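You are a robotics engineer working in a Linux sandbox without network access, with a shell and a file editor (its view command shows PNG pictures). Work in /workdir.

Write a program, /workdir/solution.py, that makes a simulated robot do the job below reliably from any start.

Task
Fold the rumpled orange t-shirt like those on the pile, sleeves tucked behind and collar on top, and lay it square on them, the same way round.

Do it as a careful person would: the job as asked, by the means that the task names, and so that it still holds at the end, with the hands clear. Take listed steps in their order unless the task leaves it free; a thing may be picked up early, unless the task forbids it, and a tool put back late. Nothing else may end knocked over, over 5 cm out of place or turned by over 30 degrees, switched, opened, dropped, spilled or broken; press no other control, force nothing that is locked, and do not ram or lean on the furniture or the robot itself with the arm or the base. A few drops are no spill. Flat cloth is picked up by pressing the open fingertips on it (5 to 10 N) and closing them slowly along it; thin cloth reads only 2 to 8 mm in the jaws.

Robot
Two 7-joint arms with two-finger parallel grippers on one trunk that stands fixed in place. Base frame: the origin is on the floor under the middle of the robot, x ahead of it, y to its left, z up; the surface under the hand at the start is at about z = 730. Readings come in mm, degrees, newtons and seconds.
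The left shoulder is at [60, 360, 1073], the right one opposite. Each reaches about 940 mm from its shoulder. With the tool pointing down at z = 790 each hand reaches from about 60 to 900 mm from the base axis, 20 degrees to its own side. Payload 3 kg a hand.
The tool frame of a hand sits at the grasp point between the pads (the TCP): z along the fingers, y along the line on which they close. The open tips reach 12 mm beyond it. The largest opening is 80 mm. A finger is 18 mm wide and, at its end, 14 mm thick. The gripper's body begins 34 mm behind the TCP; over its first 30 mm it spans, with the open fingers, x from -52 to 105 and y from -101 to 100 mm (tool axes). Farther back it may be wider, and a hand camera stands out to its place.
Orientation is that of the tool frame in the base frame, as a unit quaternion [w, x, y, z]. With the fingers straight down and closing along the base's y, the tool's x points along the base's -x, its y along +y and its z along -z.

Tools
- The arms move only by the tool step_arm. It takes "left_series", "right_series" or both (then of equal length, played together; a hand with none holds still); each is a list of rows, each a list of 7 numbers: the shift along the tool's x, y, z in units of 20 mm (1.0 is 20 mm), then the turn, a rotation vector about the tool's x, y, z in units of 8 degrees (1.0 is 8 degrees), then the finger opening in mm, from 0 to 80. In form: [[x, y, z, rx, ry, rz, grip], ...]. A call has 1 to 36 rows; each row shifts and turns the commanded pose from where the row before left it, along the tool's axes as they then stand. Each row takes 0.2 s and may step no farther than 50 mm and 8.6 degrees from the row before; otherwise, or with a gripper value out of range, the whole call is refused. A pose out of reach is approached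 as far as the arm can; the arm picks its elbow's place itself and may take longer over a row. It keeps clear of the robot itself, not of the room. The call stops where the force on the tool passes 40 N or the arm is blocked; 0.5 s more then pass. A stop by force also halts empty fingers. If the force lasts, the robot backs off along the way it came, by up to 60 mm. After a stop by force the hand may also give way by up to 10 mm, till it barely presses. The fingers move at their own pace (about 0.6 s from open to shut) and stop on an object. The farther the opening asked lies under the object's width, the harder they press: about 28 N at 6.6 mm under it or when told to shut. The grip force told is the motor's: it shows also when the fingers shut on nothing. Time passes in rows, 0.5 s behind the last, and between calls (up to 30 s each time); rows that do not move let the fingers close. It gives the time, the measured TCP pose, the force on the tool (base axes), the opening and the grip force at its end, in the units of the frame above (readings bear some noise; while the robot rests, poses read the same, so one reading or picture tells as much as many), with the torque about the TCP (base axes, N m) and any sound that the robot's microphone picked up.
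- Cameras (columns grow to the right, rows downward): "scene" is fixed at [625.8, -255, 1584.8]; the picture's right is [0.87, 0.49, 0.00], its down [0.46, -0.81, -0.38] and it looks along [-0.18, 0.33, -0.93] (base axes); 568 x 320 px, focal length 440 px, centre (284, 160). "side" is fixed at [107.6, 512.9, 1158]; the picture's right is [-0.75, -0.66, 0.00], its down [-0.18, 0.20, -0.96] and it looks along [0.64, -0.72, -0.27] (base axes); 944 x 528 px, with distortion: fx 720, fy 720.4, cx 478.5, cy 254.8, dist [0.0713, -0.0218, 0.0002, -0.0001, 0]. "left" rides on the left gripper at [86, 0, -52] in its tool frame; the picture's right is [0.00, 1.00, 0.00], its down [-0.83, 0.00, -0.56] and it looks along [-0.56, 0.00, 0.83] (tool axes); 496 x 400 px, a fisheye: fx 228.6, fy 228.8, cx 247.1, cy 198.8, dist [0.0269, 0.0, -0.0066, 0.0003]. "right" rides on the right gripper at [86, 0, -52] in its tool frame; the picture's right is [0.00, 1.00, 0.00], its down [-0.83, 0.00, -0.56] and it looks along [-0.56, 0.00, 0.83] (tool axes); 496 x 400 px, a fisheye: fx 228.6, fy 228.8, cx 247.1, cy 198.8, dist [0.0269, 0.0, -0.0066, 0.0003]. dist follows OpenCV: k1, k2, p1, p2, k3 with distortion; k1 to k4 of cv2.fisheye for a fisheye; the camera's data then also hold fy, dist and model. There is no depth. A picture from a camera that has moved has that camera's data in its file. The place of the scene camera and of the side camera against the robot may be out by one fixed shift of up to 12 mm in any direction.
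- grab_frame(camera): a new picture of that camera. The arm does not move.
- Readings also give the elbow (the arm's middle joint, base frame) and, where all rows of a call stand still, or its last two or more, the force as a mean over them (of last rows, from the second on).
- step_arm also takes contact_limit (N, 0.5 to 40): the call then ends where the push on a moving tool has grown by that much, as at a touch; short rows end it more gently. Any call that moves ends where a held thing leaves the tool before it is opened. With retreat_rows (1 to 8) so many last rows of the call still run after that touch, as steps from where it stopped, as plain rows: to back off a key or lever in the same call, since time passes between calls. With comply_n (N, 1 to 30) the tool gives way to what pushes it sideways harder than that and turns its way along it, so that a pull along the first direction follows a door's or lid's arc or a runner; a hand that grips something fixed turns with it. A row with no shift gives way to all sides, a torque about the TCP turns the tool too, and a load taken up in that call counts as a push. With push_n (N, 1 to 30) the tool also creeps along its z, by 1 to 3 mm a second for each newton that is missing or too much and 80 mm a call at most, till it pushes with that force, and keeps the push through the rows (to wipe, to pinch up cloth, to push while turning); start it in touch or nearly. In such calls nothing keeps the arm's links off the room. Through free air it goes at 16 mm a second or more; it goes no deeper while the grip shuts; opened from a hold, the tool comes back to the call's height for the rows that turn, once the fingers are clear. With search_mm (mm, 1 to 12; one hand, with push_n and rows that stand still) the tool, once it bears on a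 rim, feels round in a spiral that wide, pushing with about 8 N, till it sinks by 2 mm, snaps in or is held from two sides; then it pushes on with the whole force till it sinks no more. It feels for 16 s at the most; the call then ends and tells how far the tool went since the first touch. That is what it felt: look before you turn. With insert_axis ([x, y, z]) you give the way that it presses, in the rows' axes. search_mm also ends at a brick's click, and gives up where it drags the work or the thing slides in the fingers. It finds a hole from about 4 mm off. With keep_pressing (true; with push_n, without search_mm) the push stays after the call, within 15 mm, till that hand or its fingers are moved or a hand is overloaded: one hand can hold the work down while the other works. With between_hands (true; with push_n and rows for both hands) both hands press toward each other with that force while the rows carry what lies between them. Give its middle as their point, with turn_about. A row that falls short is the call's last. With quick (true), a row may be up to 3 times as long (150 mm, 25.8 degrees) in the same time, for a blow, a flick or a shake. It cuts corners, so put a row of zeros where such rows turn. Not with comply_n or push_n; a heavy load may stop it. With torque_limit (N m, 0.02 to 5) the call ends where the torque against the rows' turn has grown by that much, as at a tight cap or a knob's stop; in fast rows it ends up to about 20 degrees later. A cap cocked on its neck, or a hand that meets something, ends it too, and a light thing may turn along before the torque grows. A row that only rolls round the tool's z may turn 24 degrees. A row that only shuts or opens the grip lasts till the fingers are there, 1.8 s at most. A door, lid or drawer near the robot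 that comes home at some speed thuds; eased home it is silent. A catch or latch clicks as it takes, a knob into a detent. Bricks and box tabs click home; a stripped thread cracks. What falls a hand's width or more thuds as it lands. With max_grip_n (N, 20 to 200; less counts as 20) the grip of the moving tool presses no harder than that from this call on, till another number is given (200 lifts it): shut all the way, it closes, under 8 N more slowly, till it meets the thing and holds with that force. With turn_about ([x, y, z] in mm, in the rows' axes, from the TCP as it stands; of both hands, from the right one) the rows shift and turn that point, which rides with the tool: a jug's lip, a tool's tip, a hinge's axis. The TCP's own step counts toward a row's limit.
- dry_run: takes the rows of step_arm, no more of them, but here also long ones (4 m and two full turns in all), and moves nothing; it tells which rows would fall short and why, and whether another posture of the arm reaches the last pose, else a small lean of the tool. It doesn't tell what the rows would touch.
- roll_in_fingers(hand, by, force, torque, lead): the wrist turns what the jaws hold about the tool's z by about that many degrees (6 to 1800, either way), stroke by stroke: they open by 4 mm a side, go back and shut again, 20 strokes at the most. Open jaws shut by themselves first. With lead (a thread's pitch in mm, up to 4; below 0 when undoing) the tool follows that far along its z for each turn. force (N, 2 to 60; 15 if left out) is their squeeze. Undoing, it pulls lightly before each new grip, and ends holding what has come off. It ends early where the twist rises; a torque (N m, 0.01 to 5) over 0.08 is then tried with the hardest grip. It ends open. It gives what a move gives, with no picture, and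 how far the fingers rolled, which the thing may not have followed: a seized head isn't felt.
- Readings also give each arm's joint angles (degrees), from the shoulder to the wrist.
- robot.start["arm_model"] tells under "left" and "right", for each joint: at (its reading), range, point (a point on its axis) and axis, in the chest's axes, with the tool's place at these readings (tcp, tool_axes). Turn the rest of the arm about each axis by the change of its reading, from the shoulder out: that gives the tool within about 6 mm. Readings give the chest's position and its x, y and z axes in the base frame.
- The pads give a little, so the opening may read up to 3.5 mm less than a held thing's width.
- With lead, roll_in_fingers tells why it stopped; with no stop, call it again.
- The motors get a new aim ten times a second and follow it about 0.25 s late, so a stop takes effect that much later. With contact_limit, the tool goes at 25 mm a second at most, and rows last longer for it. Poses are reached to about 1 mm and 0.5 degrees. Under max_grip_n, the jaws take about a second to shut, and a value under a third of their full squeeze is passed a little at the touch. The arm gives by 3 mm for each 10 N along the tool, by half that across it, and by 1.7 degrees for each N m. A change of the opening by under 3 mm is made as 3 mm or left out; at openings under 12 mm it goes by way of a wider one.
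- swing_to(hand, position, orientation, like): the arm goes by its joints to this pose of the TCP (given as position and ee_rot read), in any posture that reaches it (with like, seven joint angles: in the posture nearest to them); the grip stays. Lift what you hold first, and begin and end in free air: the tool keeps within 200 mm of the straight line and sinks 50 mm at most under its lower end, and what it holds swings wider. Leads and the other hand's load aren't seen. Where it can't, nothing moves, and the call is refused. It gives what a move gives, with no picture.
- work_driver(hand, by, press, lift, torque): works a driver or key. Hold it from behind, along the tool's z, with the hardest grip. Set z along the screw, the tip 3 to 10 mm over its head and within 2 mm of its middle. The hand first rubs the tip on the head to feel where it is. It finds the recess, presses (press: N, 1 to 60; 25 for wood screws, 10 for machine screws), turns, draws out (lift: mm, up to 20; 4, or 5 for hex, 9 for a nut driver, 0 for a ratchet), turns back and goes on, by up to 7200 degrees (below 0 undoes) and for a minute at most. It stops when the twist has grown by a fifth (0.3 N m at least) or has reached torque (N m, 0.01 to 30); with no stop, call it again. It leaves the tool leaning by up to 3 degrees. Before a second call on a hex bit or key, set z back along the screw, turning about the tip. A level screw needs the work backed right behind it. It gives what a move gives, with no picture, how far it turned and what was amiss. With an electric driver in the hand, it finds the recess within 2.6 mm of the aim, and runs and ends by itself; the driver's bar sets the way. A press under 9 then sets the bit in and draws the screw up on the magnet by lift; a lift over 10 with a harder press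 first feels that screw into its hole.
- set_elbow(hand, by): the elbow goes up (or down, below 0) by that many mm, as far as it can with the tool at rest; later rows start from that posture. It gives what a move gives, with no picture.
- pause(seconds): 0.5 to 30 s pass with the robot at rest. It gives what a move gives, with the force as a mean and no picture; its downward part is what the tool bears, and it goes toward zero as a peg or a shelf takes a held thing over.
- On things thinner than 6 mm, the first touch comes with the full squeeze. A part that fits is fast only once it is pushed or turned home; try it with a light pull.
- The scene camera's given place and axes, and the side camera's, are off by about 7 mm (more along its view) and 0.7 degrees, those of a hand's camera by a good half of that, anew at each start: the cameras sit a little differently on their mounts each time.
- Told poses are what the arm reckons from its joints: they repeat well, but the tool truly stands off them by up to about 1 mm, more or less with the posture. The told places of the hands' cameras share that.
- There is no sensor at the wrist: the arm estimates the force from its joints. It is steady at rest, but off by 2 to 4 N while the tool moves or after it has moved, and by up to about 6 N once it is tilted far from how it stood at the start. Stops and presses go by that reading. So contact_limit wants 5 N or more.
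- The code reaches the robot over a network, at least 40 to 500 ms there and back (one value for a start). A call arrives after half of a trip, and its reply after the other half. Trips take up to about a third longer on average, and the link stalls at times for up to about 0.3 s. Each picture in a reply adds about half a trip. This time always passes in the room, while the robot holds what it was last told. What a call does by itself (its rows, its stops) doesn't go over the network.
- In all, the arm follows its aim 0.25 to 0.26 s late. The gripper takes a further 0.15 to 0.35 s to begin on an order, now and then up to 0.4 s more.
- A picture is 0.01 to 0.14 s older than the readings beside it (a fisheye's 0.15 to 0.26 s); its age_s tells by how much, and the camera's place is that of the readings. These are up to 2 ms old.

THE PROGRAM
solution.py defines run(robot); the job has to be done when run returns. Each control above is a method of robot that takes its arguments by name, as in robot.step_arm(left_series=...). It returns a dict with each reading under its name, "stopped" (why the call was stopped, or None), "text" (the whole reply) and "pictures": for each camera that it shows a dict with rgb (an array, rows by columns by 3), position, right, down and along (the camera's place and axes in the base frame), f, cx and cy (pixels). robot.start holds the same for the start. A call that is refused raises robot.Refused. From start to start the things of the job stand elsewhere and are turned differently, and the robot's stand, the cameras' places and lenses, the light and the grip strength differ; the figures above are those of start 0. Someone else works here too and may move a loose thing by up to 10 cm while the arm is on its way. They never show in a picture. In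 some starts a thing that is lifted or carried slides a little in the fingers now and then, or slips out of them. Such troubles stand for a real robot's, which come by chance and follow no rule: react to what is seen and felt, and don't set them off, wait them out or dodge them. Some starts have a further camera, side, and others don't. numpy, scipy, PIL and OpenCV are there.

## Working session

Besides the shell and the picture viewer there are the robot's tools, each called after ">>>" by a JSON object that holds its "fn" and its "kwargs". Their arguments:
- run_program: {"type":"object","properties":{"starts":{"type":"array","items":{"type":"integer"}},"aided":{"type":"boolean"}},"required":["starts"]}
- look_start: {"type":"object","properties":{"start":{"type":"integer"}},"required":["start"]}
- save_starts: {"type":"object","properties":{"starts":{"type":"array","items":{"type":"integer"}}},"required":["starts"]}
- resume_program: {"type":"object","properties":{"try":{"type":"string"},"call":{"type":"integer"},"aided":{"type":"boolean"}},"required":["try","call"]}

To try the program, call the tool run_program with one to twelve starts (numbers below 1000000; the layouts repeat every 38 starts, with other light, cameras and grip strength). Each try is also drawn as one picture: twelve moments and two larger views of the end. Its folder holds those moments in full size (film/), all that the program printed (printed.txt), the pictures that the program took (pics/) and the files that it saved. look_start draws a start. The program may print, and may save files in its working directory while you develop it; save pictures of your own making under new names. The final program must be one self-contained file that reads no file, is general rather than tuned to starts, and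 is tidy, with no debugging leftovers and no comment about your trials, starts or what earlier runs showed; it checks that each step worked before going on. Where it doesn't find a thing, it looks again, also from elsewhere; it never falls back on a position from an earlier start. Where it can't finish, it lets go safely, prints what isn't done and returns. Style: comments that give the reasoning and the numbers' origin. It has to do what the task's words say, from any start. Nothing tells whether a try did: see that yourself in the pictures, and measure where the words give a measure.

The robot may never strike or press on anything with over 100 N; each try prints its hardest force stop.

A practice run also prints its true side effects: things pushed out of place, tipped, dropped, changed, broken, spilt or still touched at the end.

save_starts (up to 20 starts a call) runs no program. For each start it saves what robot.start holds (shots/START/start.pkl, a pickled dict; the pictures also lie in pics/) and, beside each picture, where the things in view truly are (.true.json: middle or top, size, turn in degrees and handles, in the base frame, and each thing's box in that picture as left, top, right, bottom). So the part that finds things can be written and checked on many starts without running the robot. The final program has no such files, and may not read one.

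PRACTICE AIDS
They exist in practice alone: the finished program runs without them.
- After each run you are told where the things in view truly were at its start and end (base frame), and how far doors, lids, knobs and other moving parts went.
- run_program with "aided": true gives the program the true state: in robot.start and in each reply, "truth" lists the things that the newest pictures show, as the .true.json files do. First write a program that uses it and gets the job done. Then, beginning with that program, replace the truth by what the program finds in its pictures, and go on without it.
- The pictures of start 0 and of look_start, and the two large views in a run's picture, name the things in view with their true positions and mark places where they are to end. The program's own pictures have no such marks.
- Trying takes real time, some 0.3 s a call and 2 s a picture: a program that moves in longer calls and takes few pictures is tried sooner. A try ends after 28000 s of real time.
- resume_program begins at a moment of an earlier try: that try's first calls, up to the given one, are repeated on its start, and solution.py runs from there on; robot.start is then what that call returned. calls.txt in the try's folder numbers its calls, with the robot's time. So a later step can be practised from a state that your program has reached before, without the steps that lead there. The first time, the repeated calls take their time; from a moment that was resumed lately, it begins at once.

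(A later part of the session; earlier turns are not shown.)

```bash
cd /workdir && ls -la . src dev && wc -l src/*.py solution.py && cat src/a_motion.py
```

```text
.:
total 96
drwxr-xr-x 10 agent agent  4096 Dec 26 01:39 .
drwxr-xr-x 22 root  root   4096 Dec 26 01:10 ..
drwxr-xr-x  2 agent agent  4096 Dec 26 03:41 __pycache__
drwxr-xr-x  2 agent agent  4096 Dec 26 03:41 dev
drwxr-xr-x  2 agent agent  4096 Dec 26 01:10 pics
drwxr-xr-x 53 agent agent  4096 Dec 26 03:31 runs
drwxr-xr-x 40 agent agent  4096 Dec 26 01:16 shots
-rw-r--r--  1 agent agent 53733 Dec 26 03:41 solution.py
drwxr-xr-x  2 agent agent  4096 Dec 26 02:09 src
drwxr-xr-x  3 agent agent  4096 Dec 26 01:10 start0
drwxr-xr-x  2 agent agent  4096 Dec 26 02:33 view

dev:
total 168
drwxr-xr-x  2 agent agent  4096 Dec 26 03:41 .
drwxr-xr-x 10 agent agent  4096 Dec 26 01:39 ..
-rw-r--r--  1 agent agent   140 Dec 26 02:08 build.sh
-rw-r--r--  1 agent agent 20089 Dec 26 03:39 c_job_010.py
-rw-r--r--  1 agent agent  3663 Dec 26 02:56 fake.py
-rw-r--r--  1 agent agent  1168 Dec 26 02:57 fake_script.py
-rw-r--r--  1 agent agent  1540 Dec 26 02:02 layouts.py
-rw-r--r--  1 agent agent  5696 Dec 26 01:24 lib0.py
-rw-r--r--  1 agent agent   583 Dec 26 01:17 mont.py
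-rw-r--r--  1 agent agent  1772 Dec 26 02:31 sheet.py
-rw-r--r--  1 agent agent   699 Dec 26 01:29 show.py
-rw-r--r--  1 agent agent 35445 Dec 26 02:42 sol_008.py
-rw-r--r--  1 agent agent   577 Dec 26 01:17 summ.py
-rw-r--r--  1 agent agent  1150 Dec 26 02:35 t1.py
-rw-r--r--  1 agent agent  1108 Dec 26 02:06 t2.py
-rw-r--r--  1 agent agent   650 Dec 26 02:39 t3.py
-rw-r--r--  1 agent agent   909 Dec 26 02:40 t4.py
-rw-r--r--  1 agent agent   999 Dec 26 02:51 t5.py
-rw-r--r--  1 agent agent   921 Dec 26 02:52 t6.py
-rw-r--r--  1 agent agent  1542 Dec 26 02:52 t7.py
-rw-r--r--  1 agent agent   984 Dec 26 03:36 t8.py
-rw-r--r--  1 agent agent   393 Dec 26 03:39 t9.py
-rw-r--r--  1 agent agent   629 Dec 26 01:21 v1.py
-rw-r--r--  1 agent agent   831 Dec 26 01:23 v2.py
-rw-r--r--  1 agent agent   999 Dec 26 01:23 v3.py
-rw-r--r--  1 agent agent  1468 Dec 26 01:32 v4.py
-rw-r--r--  1 agent agent  2415 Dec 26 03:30 x_push.py
-rw-r--r--  1 agent agent  2193 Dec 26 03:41 x_rehearse.py
-rw-r--r--  1 agent agent  1676 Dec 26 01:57 zoom.py

src:
total 68
drwxr-xr-x  2 agent agent  4096 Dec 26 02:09 .
drwxr-xr-x 10 agent agent  4096 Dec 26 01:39 ..
-rw-r--r--  1 agent agent 10858 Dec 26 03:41 a_motion.py
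-rw-r--r--  1 agent agent  4056 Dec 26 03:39 b2_shape.py
-rw-r--r--  1 agent agent  6503 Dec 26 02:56 b_vision.py
-rw-r--r--  1 agent agent 25862 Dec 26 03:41 c_job.py
-rw-r--r--  1 agent agent  4261 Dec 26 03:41 z_dev.py
   224 src/a_motion.py
    78 src/b2_shape.py
   137 src/b_vision.py
   452 src/c_job.py
    54 src/z_dev.py
   990 solution.py
  1935 total
import cv2
import numpy as np
from scipy.spatial import cKDTree
from scipy.spatial.transform import Rotation

HANDS = ("left", "right")
OUT = {"left": 1.0, "right": -1.0}      # sign of y on a hand's own side
SHOULDER = {h: np.array([60.0, 360.0 * OUT[h], 1073.0]) for h in HANDS}
DOWN = np.diag([-1.0, 1.0, -1.0])       # fingers down, closing along y
TIP = 12.0                              # the fingertips reach this far past the TCP


class Trouble(Exception):
    """A step did not come out as planned; the table has to be looked at anew."""


def other(hand):
    return "right" if hand == "left" else "left"


def unit(v):
    v = np.asarray(v, float)
    return v / max(np.linalg.norm(v), 1e-9)


def heading(v):
    return float(np.degrees(np.arctan2(v[1], v[0])))


def way(degrees):
    return np.array([np.cos(np.radians(degrees)), np.sin(np.radians(degrees))])


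def wrap(degrees, middle=0.0, period=360.0):
    return (degrees - middle + period / 2) % period - period / 2 + middle


# ---------------------------------------------------------------- moving

def spare_reach(hand, position, finger_axis):
    """How much farther (mm) the wrist could go. From the arm model: the wrist centre lies
    207 mm behind the TCP and 88 mm off the tool's axis, and at most 719 mm from the shoulder."""
    to_shoulder = SHOULDER[hand] - (position - 207.0 * finger_axis)
    along = np.sum(to_shoulder * finger_axis, -1)
    across = np.sqrt(np.maximum(np.sum(to_shoulder ** 2, -1) - along ** 2, 0.0))
    return 719.0 - np.hypot(along, across - 88.0)


def attitude(yaw, pitch, roll):
    """Tool axes. At yaw 0 the hand's camera is on the robot's side and looks ahead;
    a positive pitch swings the fingers ahead, a positive roll to the hand's left."""
    angles = np.stack([yaw, -np.asarray(pitch), roll], -1)
    return Rotation.from_euler("ZYX", angles, degrees=True).as_matrix() @ DOWN


def ease_of_reach(hand, position, finger_axis):
    """Zero where the wrist is neither stretched out nor folded up, else the mm that are missing.
    The elbow's range lets the wrist come no nearer to the shoulder than 212 mm."""
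    spare = spare_reach(hand, position, finger_axis)
    return np.minimum(spare - 8.0, 0.0) + np.minimum(719.0 - spare - 228.0, 0.0)


def leaned(hand, poses):
    """Tool axes for rows of poses, leaning to or from the shoulder as far as reach demands."""
    axes = attitude(poses[:, 3], poses[:, 4], poses[:, 5])
    out = poses[:, :3] - SHOULDER[hand]
    hinge = np.stack([out[:, 1], -out[:, 0], 0 * out[:, 0]], -1)
    hinge /= np.linalg.norm(hinge, axis=1, keepdims=True)
    z = axes[:, :, 2]
    hinge[spare_reach(hand, poses[:, :3], z) > 250] *= -1
    leans = np.radians(np.arange(0.0, 70.0, 0.5))[:, None, None]
    tried = (z * np.cos(leans) + np.cross(hinge, z) * np.sin(leans)
             + hinge * np.sum(hinge * z, -1, keepdims=True) * (1 - np.cos(leans)))
    best = np.argmax(ease_of_reach(hand, poses[:, :3], tried), 0)
    return Rotation.from_rotvec(hinge * leans[best, 0]).as_matrix() @ axes


def level_pitch(hand, position, yaw, wanted=0.0):
    """The pitch nearest to the wanted one that brings a spot in reach with both fingertips level.
    Beyond 22 degrees the hand's camera would touch the table."""
    pitches = np.array(sorted(np.arange(-35.0, 22.5), key=lambda p: abs(p - wanted)))
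    axes = attitude(yaw + 0 * pitches, pitches, 0 * pitches)
    return pitches[np.argmax(ease_of_reach(hand, np.asarray(position), axes[:, :, 2]))]


class Arms:
    """Both arms, steered by poses [x, y, z, yaw, pitch, roll, opening] in the base frame."""

    def __init__(self, robot):
        self.robot = robot
        self.now = robot.start
        self.aim = {}
        for h in HANDS:
            yaw, pitch, roll = Rotation.from_matrix(self.axes(h) @ DOWN).as_euler("ZYX", degrees=True)
            opening = 0.0 if self.now[h + "_grasp_force"] > 10 else min(self.opening(h), 80.0)
            self.aim[h] = np.array([*self.at(h), wrap(yaw, -60 * OUT[h]), -pitch, roll, opening])

    def at(self, hand):
        return np.array(self.now[hand + "_position"], float)

    def axes(self, hand):
        w, x, y, z = self.now[hand + "_ee_rot"]
        return Rotation.from_quat([x, y, z, w]).as_matrix()

    def opening(self, hand):
        return float(self.now[hand + "_grip_width"])

    def _keyframes(self, hand, steps, count):
        """Each step is a dict that changes some of xy, x, y, z, yaw, pitch, roll and grip."""
        slots = {"xy": slice(0, 2), "x": 0, "y": 1, "z": 2, "yaw": 3, "pitch": 4, "roll": 5, "grip": 6}
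        frames = [self.aim[hand].copy()]
        for step in list(steps) + [{}] * (count - len(steps)):
            frames.append(frames[-1].copy())
            for name, value in step.items():
                frames[-1][slots[name]] = value
        return np.array(frames)

    def move(self, steps, pace=45.0, ease=0, wait=0, **options):
        """Take the hands through their lists of steps, in time with each other. pace is in mm a
        row; ease spreads the start and the stop over that many rows, so that hanging cloth
        swings less; wait adds rows at rest."""
        count = max(len(s) for s in steps.values())
        grid = np.linspace(0, count, 60 * count + 1)
        dense, axes, cost = {}, {}, np.zeros(len(grid) - 1)
        for h in steps:
            frames = self._keyframes(h, steps[h], count)
            dense[h] = np.stack([np.interp(grid, np.arange(count + 1), c) for c in frames.T], 1)
            dense[h][:, 6] = frames[np.ceil(grid).astype(int), 6]
            axes[h] = Rotation.from_matrix(leaned(h, dense[h]))
            shift = np.linalg.norm(np.diff(dense[h][:, :3], axis=0), axis=1)
            turn = np.degrees((axes[h][:-1].inv() * axes[h][1:]).magnitude())
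            cost = np.maximum(cost, np.maximum(shift / pace, turn / 7.5))   # a row turns 8.6 at most
        done = np.concatenate([[0.0], np.cumsum(cost + 1e-6)])
        rows = max(int(np.ceil(done[-1] + ease - 0.01)), 1)
        k = np.arange(rows) + 0.5
        speed = np.minimum(1.0, np.minimum(k, rows - k) / ease) if ease else np.ones(rows)
        place = np.interp(np.cumsum(speed) / speed.sum() * done[-1], done, np.arange(len(grid)))
        place = np.concatenate([place, place[-1:].repeat(wait)])
        low = np.minimum(place.astype(int), len(grid) - 2)
        part = (place - low)[:, None]
        paths = {}
        for h in steps:
            poses = dense[h][low] * (1 - part) + dense[h][low + 1] * part
            poses[:, 6] = dense[h][low + 1, 6]
            turn = (axes[h][low].inv() * axes[h][low + 1]).as_rotvec()
            paths[h] = poses, (axes[h][low] * Rotation.from_rotvec(turn * part)).as_matrix()
        for first in range(0, len(place), 36):
            self._play({h: (p[first:first + 36], r[first:first + 36]) for h, (p, r) in paths.items()}, options)

    def rows(self, steps, **options):
        """Play the steps as they are, one to a row, and go on from the height where they end."""
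        paths = {}
        for h in steps:
            poses = self._keyframes(h, steps[h], len(steps[h]))[1:]
            paths[h] = poses, leaned(h, poses)
        self._play(paths, options)
        for h in steps:
            self.aim[h][2] = self.at(h)[2]

    def _play(self, paths, options):
        series = {}
        for h, (poses, axes) in paths.items():
            position, frame, rows = self.at(h), self.axes(h), []
            for pose, wanted in zip(poses, axes):
                shift = frame.T @ (pose[:3] - position)
                turn = np.degrees(Rotation.from_matrix(frame.T @ wanted).as_rotvec())
                shift *= min(1.0, 49.5 / max(np.linalg.norm(shift), 1e-9))
                turn *= min(1.0, 8.5 / max(np.linalg.norm(turn), 1e-9))
                rows.append([*(shift / 20).tolist(), *(turn / 8).tolist(), float(pose[6])])
                position = position + frame @ shift
                frame = frame @ Rotation.from_rotvec(turn, degrees=True).as_matrix()
            series[h + "_series"] = rows
        self.now = self.robot.step_arm(**series, **options)
        short = False
        for h, (poses, _) in paths.items():
            self.aim[h] = poses[-1].copy()
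            if np.linalg.norm(self.at(h) - poses[-1, :3]) > 12 or self.now["stopped"]:
                short = True
                self._take_measured(h)
        if short and "contact_limit" not in options:
            raise Trouble("a move fell short: %s" % (self.now["stopped"] or "out of reach"))

    def _take_measured(self, hand):
        yaw, pitch, roll = Rotation.from_matrix(self.axes(hand) @ DOWN).as_euler("ZYX", degrees=True)
        self.aim[hand][:6] = [*self.at(hand), wrap(yaw, -60 * OUT[hand]), -pitch, roll]

    def swing(self, hand, pose):
        """Go by the joints to a pose in free air, into the posture with the elbow turned out: it keeps
        the forearms apart, and the wrist from lining up with the forearm close to the trunk."""
        inward = -OUT[hand] * heading(pose[:2] - SHOULDER[hand][:2])
        like = [inward - 100, 40, 110, 130, -38, 78, inward + OUT[hand] * pose[3] + 35]
        if V(2): like = [inward, -15, 0, 125, 0, 70, inward + OUT[hand] * pose[3]]
        x, y, z, w = Rotation.from_matrix(leaned(hand, pose[None])[0]).as_quat().tolist()
        try:
            self.now = self.robot.swing_to(hand=hand, position=pose[:3].tolist(), orientation=[w, x, y, z],
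                                           like=[float(a) for a in like])
        except self.robot.Refused as refusal:
            log('swing refused', refusal)
            return
        self.aim[hand][:6] = pose[:6]
        if np.linalg.norm(self.at(hand) - pose[:3]) > 12 or self.now["stopped"]:
            self._take_measured(hand)

    def travel(self, goals, clear=TABLE + 200.0, tidy=False):
        """Take empty hands up and over to poses in free air. An arm that has wound itself up goes
        by its joints instead; with tidy, so does one whose elbow has strayed."""
        poses = {h: self._keyframes(h, [goals[h]], 1)[-1] for h in goals}
        try:
            self.move({h: [dict(z=max(self.aim[h][2], clear)), goals[h]] for h in goals})
        except Trouble:
            if "force" in str(self.now["stopped"]):
                raise
        for h in goals:
            angles = self.now[h + "_joint angles"]
            strayed = not (angles[1] > 10 and 60 < angles[2] < 150)
            if V(2): strayed = abs(angles[2]) > 35
            if np.linalg.norm(self.at(h) - poses[h][:3]) > 12 or (tidy and strayed):
                self.swing(h, poses[h])
        if any(np.linalg.norm(self.at(h) - poses[h][:3]) > 12 for h in goals):
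            self.move({h: [goals[h]] for h in goals})

    def picture(self, hand):
        return self.robot.grab_frame(camera=hand)["pictures"][hand]
```

```bash
cd /workdir && cat src/c_job.py
```

```text
# ---------------------------------------------------------------- the job

TABLE = 730.0
PILE_TOP = TABLE + 41.0                 # two folded shirts
PILE_SIZE = np.array([244.0, 215.0])
WIDTH = 208.0                           # of the folded shirt; those on the pile show 205 to 210


def jaws_across(hand, direction):
    """Yaw at which the jaws close across that direction, within the wrist's easy range."""
    return wrap(heading(direction), -45 * OUT[hand], 180)


def across_reach(x, radius):
    """How far past the robot's middle a hand gets at that x, within that radius of its shoulder."""
    return np.sqrt(radius ** 2 - (x - SHOULDER["left"][0]) ** 2) - SHOULDER["left"][1]


def edge_point(mask, inside, direction):
    """Where a ray from inside a mask leaves it for good."""
    points = inside + np.arange(0.0, 400.0)[:, None] * direction
    cells = np.round((points - [PLAN_X[0], PLAN_Y[0]]) / CELL).astype(int)
    cells = np.clip(cells, 0, np.array(mask.shape) - 1)
    hits = np.nonzero(mask[cells[:, 0], cells[:, 1]])[0]
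    if not len(hits):
        raise Trouble("no cloth where it should lie")
    return points[hits[-1]]


class Frame:
    """Axes of something that lies on the table: along its length, and across to the left of that."""

    def __init__(self, origin, angle):
        self.origin, self.angle = np.asarray(origin, float), float(angle)
        self.along, self.across = way(angle), way(angle + 90)

    def place(self, along, across):
        return self.origin + along * self.along + across * self.across

    def local(self, points):
        return (np.asarray(points) - self.origin) @ turned(self.angle)

    def box(self, size):
        return np.array([self.place(i * size[0] / 2, j * size[1] / 2) for i, j in ((1, 1), (1, -1), (-1, -1), (-1, 1))])


def find_pile(cameras):
    """The pile by its print, which lies 57 mm from its middle and 10 mm under its highest point.
    A shirt that lies open shows a print too, but has more cloth round it."""
    plan = Plan(cameras, PILE_TOP - 10)
    piles = [Frame(middle + 57 * way(angle) - 4 * way(angle + 90), angle) for middle, angle in plan.prints()]

    def crowded(pile):
        ring = filled(pile.box(PILE_SIZE + 110)) & ~filled(pile.box(PILE_SIZE + 50))
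        return area(ring & plan.orange) / area(ring)

    piles = [p for p in piles if crowded(p) < 0.35]
    return min(piles, key=crowded) if piles else None


def side_line(frame, mask, side, stations):
    """How far out the cloth reaches on that side, at each station along the frame."""
    return np.array([frame.local(edge_point(mask, frame.place(s, 0), side * frame.across))[1] for s in stations])


def radius(hand, points):
    """Level distance from a hand's shoulder. Upright at the table, a hand works from 290 to 790 mm."""
    return np.linalg.norm(np.asarray(points) - SHOULDER[hand][:2], axis=-1)


class Job:
    def __init__(self, robot):
        self.arms = Arms(robot)
        self.home = None                # where the pile belongs, while it stands elsewhere

    # ------------------------------------------------------------ looking

    def overview(self, x, y, z=400.0):
        self.arms.travel({h: dict(x=x, y=y + 200 * OUT[h], z=TABLE + z, yaw=-90 * OUT[h], pitch=-5, roll=0, grip=80)
                          for h in HANDS}, TABLE + 150, tidy=True)
        return [self.arms.picture(h) for h in HANDS]

    def survey(self):
        arms, T = self.arms, TABLE
        arms.move({h: [dict(x=480, y=-70 + 260 * OUT[h], z=T + 490, yaw=0, pitch=-5, roll=0, grip=80)] for h in HANDS})
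        ahead = [arms.picture(h) for h in HANDS]
        inward = self.overview(500, 0, 470)
        plan = Plan(inward, T)
        band = (PLAN_Y > -250) & (PLAN_Y < 250)
        rises = np.mean((plan.light[6:] > 1.07 * plan.light[:-6])[:, band] & (plan.seen[:-6] & ~plan.orange[:-6] & ~plan.orange[6:])[:, band], 1)
        rows = np.nonzero((rises > 0.55) & (PLAN_X[3:-3] < 600))[0]
        self.near = PLAN_X[3 + rows[-1]] - 17
        self.pile = find_pile(ahead[1:]) or find_pile(inward[1:]) or find_pile(ahead[:1])
        if self.pile is None:
            raise Trouble("the pile does not show")
        pile_left = self.pile.box(PILE_SIZE)[:, 1].max()
        plan = Plan(ahead + inward, T + 65)
        wicker = opened(cv2.morphologyEx(((plan.yellow > 0.18) & (plan.red > 0.08)).astype(np.uint8), cv2.MORPH_CLOSE, disc(8)), 20)
        wicker &= (PLAN_X[:, None] > self.near + 400) & (PLAN_X[:, None] < self.near + 680) & (PLAN_Y > pile_left + 380) & ~grown(np.any(plan.garments(), 0), 30)
        self.basket = points_of(wicker)[:, 1].min() if area(wicker) > 5000 else 600.0
        self.settle()
        log('near', self.near, 'pile', self.pile.origin.round(), round(self.pile.angle, 1), 'left', round(pile_left), 'basket', self.basket, 'yc', round(self.yc), 'xn', self.xn)
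        dbg('survey', plan, masks=[wicker], polys=[self.pile.box(PILE_SIZE)])
        return ahead + inward

    def settle(self):
        for self.xn in (max(self.near + 30, 280), self.near + 48):
            hem = np.arange(-400.0, 200.0)
            easy = (radius('right', np.column_stack([0 * hem + self.xn + 25, hem])) > 305) & (radius('left', np.column_stack([0 * hem + self.xn + 195, hem])) < 760)
            self.yc = max(self.pile.box(PILE_SIZE)[:, 1].max() + 32 + LENGTH / 2, hem[np.argmax(easy)] + LENGTH / 2 - 22)
            if self.basket > self.yc + 235 or self.xn < self.near + 50:
                break

    def shirt_in(self, cameras, height=4.0):
        corners = self.pile.box(PILE_SIZE + 8)
        plan = Plan(cameras, TABLE + height, np.vstack([np.column_stack([corners, [z] * 4]) for z in (TABLE, PILE_TOP - 6)]))
        things = plan.garments()
        if not things:
            raise Trouble("the shirt does not show")
        return plan, opened(max(things, key=area), 5)

    def look(self, tag):
        plan, shirt = self.shirt_in(self.overview(max(self.xn + 130, 440), self.yc))
        lie = Lie(shirt)
        lie.face_up = area(shirt & plan.cream) > 2500
        log(tag, 'score', round(lie.score), 'angle', round(lie.angle, 1), lie.origin.round(), 'up', lie.face_up)
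        dbg(tag, plan, polys=[CUT @ turned(lie.angle).T + lie.origin])
        return lie

    def over_pile(self, spot):
        """A picture from straight above: at this pitch the camera is 63 mm behind the fingers."""
        self.arms.travel({'right': dict(xy=np.clip(spot + [0, -20], [400, -900], [800, 0]), z=TABLE + 340, yaw=90, pitch=-20, roll=0, grip=80)})
        return self.arms.picture('right')

    def locate_pile(self, spot):
        for shift in ((0, 0), (-60, -90), (60, 90)):
            picture = self.over_pile(spot + shift)
            pile = find_pile([picture])
            if pile is not None:
                log('pile', pile.origin.round(), round(pile.angle, 1))
                self.pile = pile
                return picture
        raise Trouble("the pile does not show")

    def stack_outline(self, picture, spot):
        plan = Plan([picture], PILE_TOP)
        stacks = [m for m in plan.garments() if np.linalg.norm(points_of(m).mean(0) - spot) < 150]
        if not stacks:
            raise Trouble("the pile does not show")
        middle, size, angle = cv2.minAreaRect(points_of(max(stacks, key=area)).astype(np.float32))
        return Frame(middle, wrap(angle, self.pile.angle, 90))

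    # ------------------------------------------------------------ handling

    def pinch(self, spots, opening=44.0, surface=TABLE + 3.0, pitch=0.0, approach=True):
        """Press the open fingertips on the cloth and close them. spots: place and yaw for each hand."""
        arms = self.arms
        z = surface + TIP
        pitch = {h: level_pitch(h, [*p, z], yaw, pitch[h] if isinstance(pitch, dict) else pitch) for h, (p, yaw) in spots.items()}
        down = {h: dict(xy=p, yaw=yaw, pitch=pitch[h], roll=0, grip=opening) for h, (p, yaw) in spots.items()}
        arms.move({h: [dict(down[h], z=z + 130)] * approach + [dict(down[h], z=z + 14)] for h in spots}, ease=1)
        for attempt in range(2):
            low = {h: z + 1 + (opening / 2 + 7) * abs(arms.axes(h)[2, 1]) + 9 * abs(arms.axes(h)[2, 0]) for h in spots}
            arms.move({h: [dict(xy=spots[h][0], z=low[h], grip=opening)] for h in spots}, pace=6)
            if self.squeeze(spots):
                return
            arms.move({h: [dict(z=z + 14, grip=opening)] for h in spots})
        raise Trouble("a pinch caught nothing")

    def squeeze(self, hands):
        arms = self.arms
        try:
            arms.rows({h: [dict(), dict(), dict(grip=0), dict()] for h in hands}, push_n=7.0)
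        except Trouble as trouble:
            log('pinch trouble', trouble)
        log('pinched', {h: arms.opening(h) for h in hands})
        return min(arms.opening(h) for h in hands) > 1.2 and not arms.now['stopped']

    def pinch_end(self, frame, places, opening, surface):
        """Pinch both corners at one end of the strip, the left hand the far one. The hands are only
        170 mm apart, so they lean apart, and come in from their own sides."""
        arms = self.arms
        spots = {h: (places[h], frame.angle - 90 * OUT[h]) for h in HANDS}
        pitch = {h: level_pitch(h, [*p, surface + TIP], yaw, 14) for h, (p, yaw) in spots.items()}
        pitch = {h: level_pitch(h, [*p, surface + TIP], yaw, 28 - pitch[other(h)]) for h, (p, yaw) in spots.items()}
        log('pitch', pitch)
        arms.move({h: [dict(xy=p + [0, 130 * OUT[h]], z=TABLE + 220, yaw=yaw, pitch=pitch[h], roll=12, grip=opening),
                       dict(xy=p, z=TABLE + 100)] for h, (p, yaw) in spots.items()})
        self.pinch(spots, opening, surface, pitch, approach=False)

    def release(self, hands, opening=36.0):
        self.arms.move({h: [dict(grip=opening)] for h in hands})

    def draw_out(self, tip, direction, middle):
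        """The left hand lifts the shirt by a tip and lays its lowest end out on the table."""
        arms, T = self.arms, TABLE
        arms.move({'right': [dict(x=450, y=-450, z=1150, yaw=90)]})
        self.pinch({'left': (tip - 20 * direction, jaws_across('left', direction))})
        xw, ya = max(self.near + 180, 450), max(self.pile.box(PILE_SIZE)[:, 1].max() + 70, -150)
        arms.move({'left': [dict(xy=(tip + middle) / 2, z=T + 250, pitch=0), dict(x=xw, y=ya, z=T + 600, yaw=0)]}, ease=2, wait=2)
        for yaw, enough in ((0, 390), (-170, 385), (-40, 372), (20, 350)):
            arms.move({'left': [dict(y=ya + 20, z=T + 560, yaw=yaw), dict(y=ya + 190, z=T + 495), dict(y=ya + 480, z=T + 290)],
                       'right': [dict(), dict(), dict(x=xw, y=ya + 60, z=T + 330, yaw=90, pitch=-15)]}, ease=2)
            plan, shirt = self.shirt_in([arms.picture('right')])
            rim = outline(shirt)
            rim = rim[rim[:, 1] < arms.at('left')[1] - 150]
            tail = rim[np.argmax(np.linalg.norm(rim - arms.at('left')[:2], axis=1))]
            reach = np.linalg.norm(tail - arms.at('left')[:2])
            log('tail', tail, round(reach))
            dbg('tail', plan, [tail], masks=[shirt])
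            if reach > enough:
                return tail, tip_direction(shirt, tail), min(reach, 408)
            arms.move({'right': [dict(x=450, y=-450, z=1150), dict()], 'left': [dict(y=ya + 350, z=T + 450), dict(y=ya, z=T + 600)]}, ease=2, wait=2)
        raise Trouble("the lowest corner keeps curling under")

    def open_up(self, cameras):
        arms, T = self.arms, TABLE
        plan, heap = self.shirt_in(cameras, 8)
        rim = outline(heap)
        middle = points_of(heap).mean(0)
        tip = rim[np.argmax((rim - middle)[:, 1] + 0.5 * np.linalg.norm(rim - middle, axis=1))]
        dbg('heap', plan, [tip], masks=[heap])
        tail, d, reach = self.draw_out(tip, tip_direction(heap, tip), middle)
        self.pinch({'right': (tail - 22 * d, wrap(heading(d) + 90, 0, 180))})
        yc, xn = self.yc, self.xn
        yd, half = yc + 20, (reach + 92) / 2
        x0 = min(xn + 380, 890, self.near + 580)
        arms.move({'left': [dict(z=T + 400), dict(x=x0, y=yd + half, yaw=-90)],
                   'right': [dict(z=T + 200, pitch=0), dict(x=x0, y=yd - half, z=T + 400, yaw=0)]}, ease=2, wait=2)
        arms.move({h: [dict(x=x0 - 110, z=T + 335), dict(x=xn + 10, z=T + 70)] for h in HANDS}, ease=2)
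        arms.move({'left': [dict(y=yd + half - 15, z=T + 35)], 'right': [dict(z=T + 50)]})
        self.release(['left'], 50)
        arms.travel({'left': dict(x=max(xn + 170, 450), y=yd + 90, z=T + 400, pitch=-10, grip=80)}, T + 150, tidy=True)
        plan, shirt = self.shirt_in([arms.picture('left')], 6)
        lie = Lie(shirt)
        side = 1 if lie.place(*SLEEVE_TIP)[0] > lie.place(SLEEVE_TIP[0], -SLEEVE_TIP[1])[0] else -1
        shoulder = lie.place(52, 120 * side)
        log('diagonal', round(lie.score), round(lie.angle), shoulder.round(), 'print', area(shirt & plan.cream))
        dbg('diag', plan, [shoulder], polys=[CUT @ turned(lie.angle).T + lie.origin])
        if lie.score < 380:
            raise Trouble("the collar does not show")
        self.pinch({'left': (shoulder, wrap(lie.angle, -90, 180))})
        self.hang_and_lay(reach, 52, right=dict(pitch=30), rise=25)

    def hang_and_lay(self, span, top, right={}, rise=0.0, tilt=0.0):
        arms, T, xn = self.arms, TABLE, self.xn
        drop = 395.0
        y = {'left': self.yc + LENGTH / 2 - top, 'right': self.yc + LENGTH / 2 - top - span}
        x0 = {h: min(xn + 465, self.near + 575, 60 + np.sqrt(890 ** 2 - (y[h] - SHOULDER[h][1]) ** 2)) for h in HANDS}
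        dz = {'left': 0.0, 'right': rise}
        more = {'left': {}, 'right': right}
        arms.move({h: [dict(z=T + 130), dict(x=x0[h] - 130, y=y[h], z=T + drop + 20 + dz[h], **{**dict(yaw=-90 * OUT[h], pitch=0), **more[h]}), dict(x=x0[h])] for h in HANDS}, ease=2, wait=3)
        arms.move({h: [dict(x=x0[h] - 10, z=T + drop + dz[h]), dict(x=xn + 45, z=T + 50 + dz[h] / 2, pitch=more[h].get('pitch', 0) / 2),
                       dict(x=xn + 8 - dz[h] / 2, z=T + 28, roll=np.clip((radius(h, [xn, y[h]]) - 310) / 5, 0, tilt) * OUT[h], pitch=0)] for h in HANDS}, ease=2)
        self.release(HANDS)

    def turn_over(self, lie):
        side = 1 if lie.place(0, 100)[0] > lie.place(0, -100)[0] else -1
        along, out = way(lie.angle), way(lie.angle + 90 * side)
        t = WIDTH / 2 + 21
        top = edge_point(lie.mask, lie.place(150, t * side), -along)
        rim = outline(lie.mask)
        corner = rim[np.argmax(rim @ unit(along + 0.8 * out))]
        hem = edge_point(lie.mask, corner - (HALF_WIDTH - 3 - t) * out - 100 * along, along)
        log('turn_over top', lie.local(top).round(), 'corner', lie.local(corner).round(), 'hem', lie.local(hem).round())
        top, hem = top + 16 * along, hem - 16 * along
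        self.pinch({h: (p, wrap(lie.angle, -90 * OUT[h], 180)) for h, p in zip(HANDS, (top, hem))}, opening=36)
        self.hang_and_lay(np.linalg.norm(hem - top) + 4, lie.local(top)[0], tilt=20.0)

    def far_flap(self, lie):
        arms, T = self.arms, TABLE
        frame = Frame(lie.origin, lie.angle)            # along runs to the hem, across away from the robot
        stations = np.arange(70.0, 451.0, 38.0)
        near = side_line(frame, lie.mask, -1, stations)
        slope, offset = np.polyfit(stations, near, 1)
        log('near edge', near.round().tolist())
        frame = Frame(frame.place(0, offset + WIDTH / 2), frame.angle + np.degrees(slope))
        rim = outline(lie.mask)
        corner = rim[np.argmax(rim @ unit(frame.along + 0.8 * frame.across))]
        tip = rim[np.argmax(rim @ frame.across)]
        log('corner', frame.local(corner).round(), 'tip', frame.local(tip).round())
        opening = 36.0
        spot = {'left': tip - 24 * frame.across, 'right': corner - 20 * frame.across - 16 * frame.along}
        # The material point that ends in the jaws' middle: the sleeve is pinched along the shirt, the hem across it.
        held = {'left': frame.local(spot['left']), 'right': frame.local(spot['right'])}
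        self.pinch({'left': (spot['left'], frame.angle + 90), 'right': (spot['right'], frame.angle + 180)}, opening, pitch={'left': 18, 'right': 0})
        steps = {}
        for h, loop, height in zip(HANDS, (22.0, 29.0), (26.0, 30.0)):
            s, start = held[h]
            goal = WIDTH - start + loop
            middle, r = (start + goal) / 2, (start - goal) / 2
            steps[h] = [dict(xy=frame.place(s, middle + r * np.cos(a)), z=T + 16 + (height - 16) * a / np.pi + (0.7 * r + 5) * np.sin(a),
                             **(dict(roll=-np.clip((radius(h, spot[h]) - 430) / 5, 0, 20) * a / np.pi) if h == 'right' else dict(pitch=arms.aim[h][4] * (1 - a / np.pi / 2))))
                        for a in np.linspace(0, np.pi, 9)[1:]]
        arms.move(steps, pace=30, ease=1)
        snap('flap')
        self.release(HANDS, 30)
        arms.move({h: [dict(xy=arms.aim[h][:2] - 30 * frame.across, z=arms.aim[h][2] + 6)] for h in HANDS}, pace=15)
        return frame

    def half_fold(self, frame):
        arms, T = self.arms, TABLE
        plan, strip = self.shirt_in(self.overview(max(self.xn + 110, 440), self.yc), 10)
        stations = np.array([60.0, 100.0, 150.0, 230.0, 320.0, 390.0, 450.0])
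        near, far = (side_line(frame, strip, side, stations) for side in (-1, 1))
        slope, offset = np.polyfit(stations, (near + far) / 2, 1)
        log('strip', near.round().tolist(), far.round().tolist(), 'widths', (far - near).round().tolist())
        frame = Frame(frame.place(0, offset), frame.angle + np.degrees(slope))
        frame = Frame(frame.place(np.percentile(frame.local(points_of(strip))[:, 0], 0.1), 0), frame.angle)
        dbg('strip', plan, [frame.origin], masks=[strip])
        opening, aside = 36.0, max(np.mean((far - near)[-2:]) / 2 - 19, 82)
        t = {'left': aside, 'right': -aside}
        hem = {h: frame.local(edge_point(strip, frame.place(300, t[h]), frame.along))[0] for h in HANDS}
        log('hem', hem)
        self.pinch_end(frame, {h: frame.place(hem[h] - 28 + opening / 2, t[h]) for h in HANDS}, opening, T + 5)
        x, y = frame.place(40, t['right'])
        pull = max(y - across_reach(x, 815) - opening / 2, 5)
        arms.move({h: [dict(z=T + 30), dict(xy=arms.aim[h][:2] + pull * frame.along, z=T + 30 + min(pull / 3, 32))] for h in HANDS}, pace=20)
        frame = Frame(frame.place(pull + opening / 2 - 4, 0), frame.angle)
        log('pulled', round(pull))
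        steps = {}
        for h in HANDS:
            start, goal = frame.local(arms.aim[h][:2])[0], (36, 50)[V(2, 6)]
            middle, r = (start + goal) / 2, (start - goal) / 2
            steps[h] = [dict(xy=frame.place(middle + r * np.cos(a), t[h]), z=T + 24 + 18 * a / np.pi + 0.85 * r * np.sin(a), roll=min(12, 18 * a))
                        for a in np.linspace(0, np.pi, 9)[1:]]
        arms.move(steps, pace=30, ease=1)
        self.release(HANDS, 30)
        arms.move({h: [dict(xy=arms.aim[h][:2] - 22 * frame.along, z=arms.aim[h][2] + 8)] for h in HANDS}, pace=15)
        arms.move({h: [dict(z=T + 110), dict(y=arms.aim[h][1] + (100 if h == 'left' else -200), z=T + 200)] for h in HANDS})
        return frame

    # ------------------------------------------------------------ the pile

    def shove(self, side, distance, tilt=0.0):
        """Slide the pile with both open fingertips, from the side that lies that many degrees round
        from its collar; -41 is the far right corner, which goes between the fingers."""
        arms, pile = self.arms, self.pile
        outward = way(pile.angle + side)
        touch = pile.origin + outward * ({0: 131, 180: 131, -41: 131}.get(side, 116) + TIP * np.sin(np.radians(tilt)))
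        hand = 'left' if side == 180 and not tilt else 'right'
        yaw = wrap(heading(outward if tilt else -outward), -60 * OUT[hand])
        z = TABLE + (20 if tilt else 16)
        log('shove', side, round(distance), hand, touch.round())
        arms.travel({hand: dict(xy=touch + 30 * outward, z=TABLE + 200, yaw=yaw, pitch=-tilt, roll=0, grip=80)})
        arms.move({hand: [dict(z=z)]}, pace=30, ease=2)
        arms.move({hand: [dict(xy=touch - distance * outward)]}, pace=12, ease=1)
        arms.move({hand: [dict(xy=touch - (distance - 25) * outward), dict(z=TABLE + 200)]})
        if hand == 'left':
            arms.travel({hand: dict(x=450, y=400, z=TABLE + 350)})
        return pile.origin - distance * outward

    def bring_pile(self, fold_y):
        """Slide the pile as little as is needed for both hands to reach over it."""
        pile = self.pile
        for leg in range(4):
            plans = []
            for hook in np.arange(0.0, 300.0, 10.0):
                for side in (0, -90, 180):
                    for push in np.arange(0.0, 250.0, 10.0):
                        middle = Frame(pile.origin - hook * way(pile.angle - 41), pile.angle)
                        goal = Frame(middle.origin - push * way(pile.angle + side), pile.angle)
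                        slack = 15.0 if hook + push else 0.0
                        missing = [radius('left', goal.place(150, 85)) - 870, 295 - radius('right', goal.place(-105, -85)),
                                   goal.box(PILE_SIZE)[:, 1].max() + 50 - fold_y, self.near + 100 - goal.origin[0],
                                   radius('right', middle.origin + 160 * way(pile.angle + side)) - 800 if push else -99]
                        plans.append((hook + push + 70 * (int(hook > 0) + int(push > 0)) + 20 * np.sum(np.maximum(np.add(missing, slack), 0)), hook, side, push))
            cost, hook, side, push = min(plans)
            log('bring', round(cost), hook, side, push)
            if hook + push == 0:
                return
            self.home = self.home or pile
            self.locate_pile(self.shove(-41, hook) if hook else self.shove(side, push))
            pile = self.pile

    def return_pile(self, picture):
        if self.home is None:
            return
        seen = self.stack_outline(picture, self.pile.origin)
        bias, twist = self.pile.origin - seen.origin, self.pile.angle - seen.angle
        for leg in range(5):
            along, across = self.pile.local(self.home.origin)
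            log('return', round(along), round(across), round(self.pile.angle - self.home.angle, 1))
            if np.hypot(along, across) < 22:
                self.home = None
                return
            if abs(across) > 15:
                spot = self.shove(90 if across < 0 else -90, abs(across), 42)
            else:
                spot = self.shove(180 if along > 0 else 0, abs(along), 42)
            seen = self.stack_outline(self.over_pile(spot), spot)
            self.pile = Frame(seen.origin + bias, seen.angle + twist)

    def carry(self, frame):
        arms, T = self.arms, TABLE
        plan, bundle = self.shirt_in(self.overview(max(self.xn + 110, 440), frame.place(130, 0)[1], 350), 18)
        log('bundle', np.percentile(frame.local(points_of(bundle)), [0.3, 99.7], axis=0).round().tolist())
        dbg('bundle', plan, masks=[bundle])
        arms.travel({'left': dict(x=450, y=480, z=T + 380)})
        self.locate_pile(self.pile.origin)
        self.bring_pile(points_of(bundle)[:, 1].min())
        pile = self.pile
        plan, bundle = self.shirt_in(self.overview(max(self.xn + 110, 440), frame.place(170, 0)[1], 350), 18)
        points = frame.local(points_of(bundle))
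        length = np.percentile(points[:, 0], 99.5)
        sides = np.percentile(points[points[:, 0] > length - 70, 1], [1, 99])
        half = max(np.ptp(sides) / 2 - 20, 82)
        bite, opening = (28, 38)[V(2, 2)], 56
        ends = {h: edge_point(bundle, frame.place(100, sides.mean() + half * OUT[h]), frame.along) for h in HANDS}
        self.pinch_end(frame, {h: ends[h] - (bite - opening / 2) * frame.along for h in HANDS}, opening, T + 8)
        Z = PILE_TOP
        start = (arms.aim['left'][:2] + arms.aim['right'][:2]) / 2

        def both(middle, z, angle, roll=0.0):
            return {h: dict(xy=middle + half * OUT[h] * way(angle + 90), z=z, yaw=angle - 90 * OUT[h], roll=roll * OUT[h]) for h in HANDS}

        def follow(stops, **options):
            arms.move({h: [stop[h] for stop in stops] for h in HANDS}, **options)

        lift = [both(start - back * frame.along, T + z, frame.angle) for back, z in ((10, 70), (70, 190), (110, 260), (120, 310))]
        first = (135, 155)[V(2, 4)]
        high, over = start - 120 * frame.along, pile.place(first, 0)
        turn = [both(high + k * (over - high), Z + 270, frame.angle + k * wrap(pile.angle - frame.angle)) for k in np.linspace(0, 1, 7)[1:]]
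        follow(lift + turn, pace=30, ease=2, wait=4)
        snap('carry')
        tilt = (0, 15, 30)[V(3)]
        follow([both(pile.place(s, 0), Z + z, pile.angle, tilt * k) for s, z, k in ((first - 6, 250, 0), (-60, 65, 0.7), (-100, 28, 1))], pace=22, ease=1)
        snap('placed')
        self.release(HANDS, 44)
        follow([both(pile.place(-125, 0), Z + 60, pile.angle, tilt), both(pile.place(-135, 0), Z + 130, pile.angle, tilt / 2)], pace=25)
        arms.move({h: [dict(y=arms.aim[h][1] + 120 * OUT[h], z=T + 260, roll=0)] for h in HANDS})
        arms.travel({'left': dict(x=450, y=420, z=T + 380, yaw=-90, pitch=0)})
        picture = self.over_pile(pile.origin)
        dbg('end', Plan([picture], T + 62), polys=[pile.box(PILE_SIZE)])
        snap('end')
        return picture


def run(robot):
    job = Job(robot)
    job.open_up(job.survey())
    lie = job.look('laid')
    for _ in range(3):
        if lie.score < 380:
            raise Trouble("not open")
        was_up = lie.face_up
        job.turn_over(lie)
        lie = job.look('turned')
        if was_up:
            break
    job.return_pile(job.carry(job.half_fold(job.far_flap(lie))))
```

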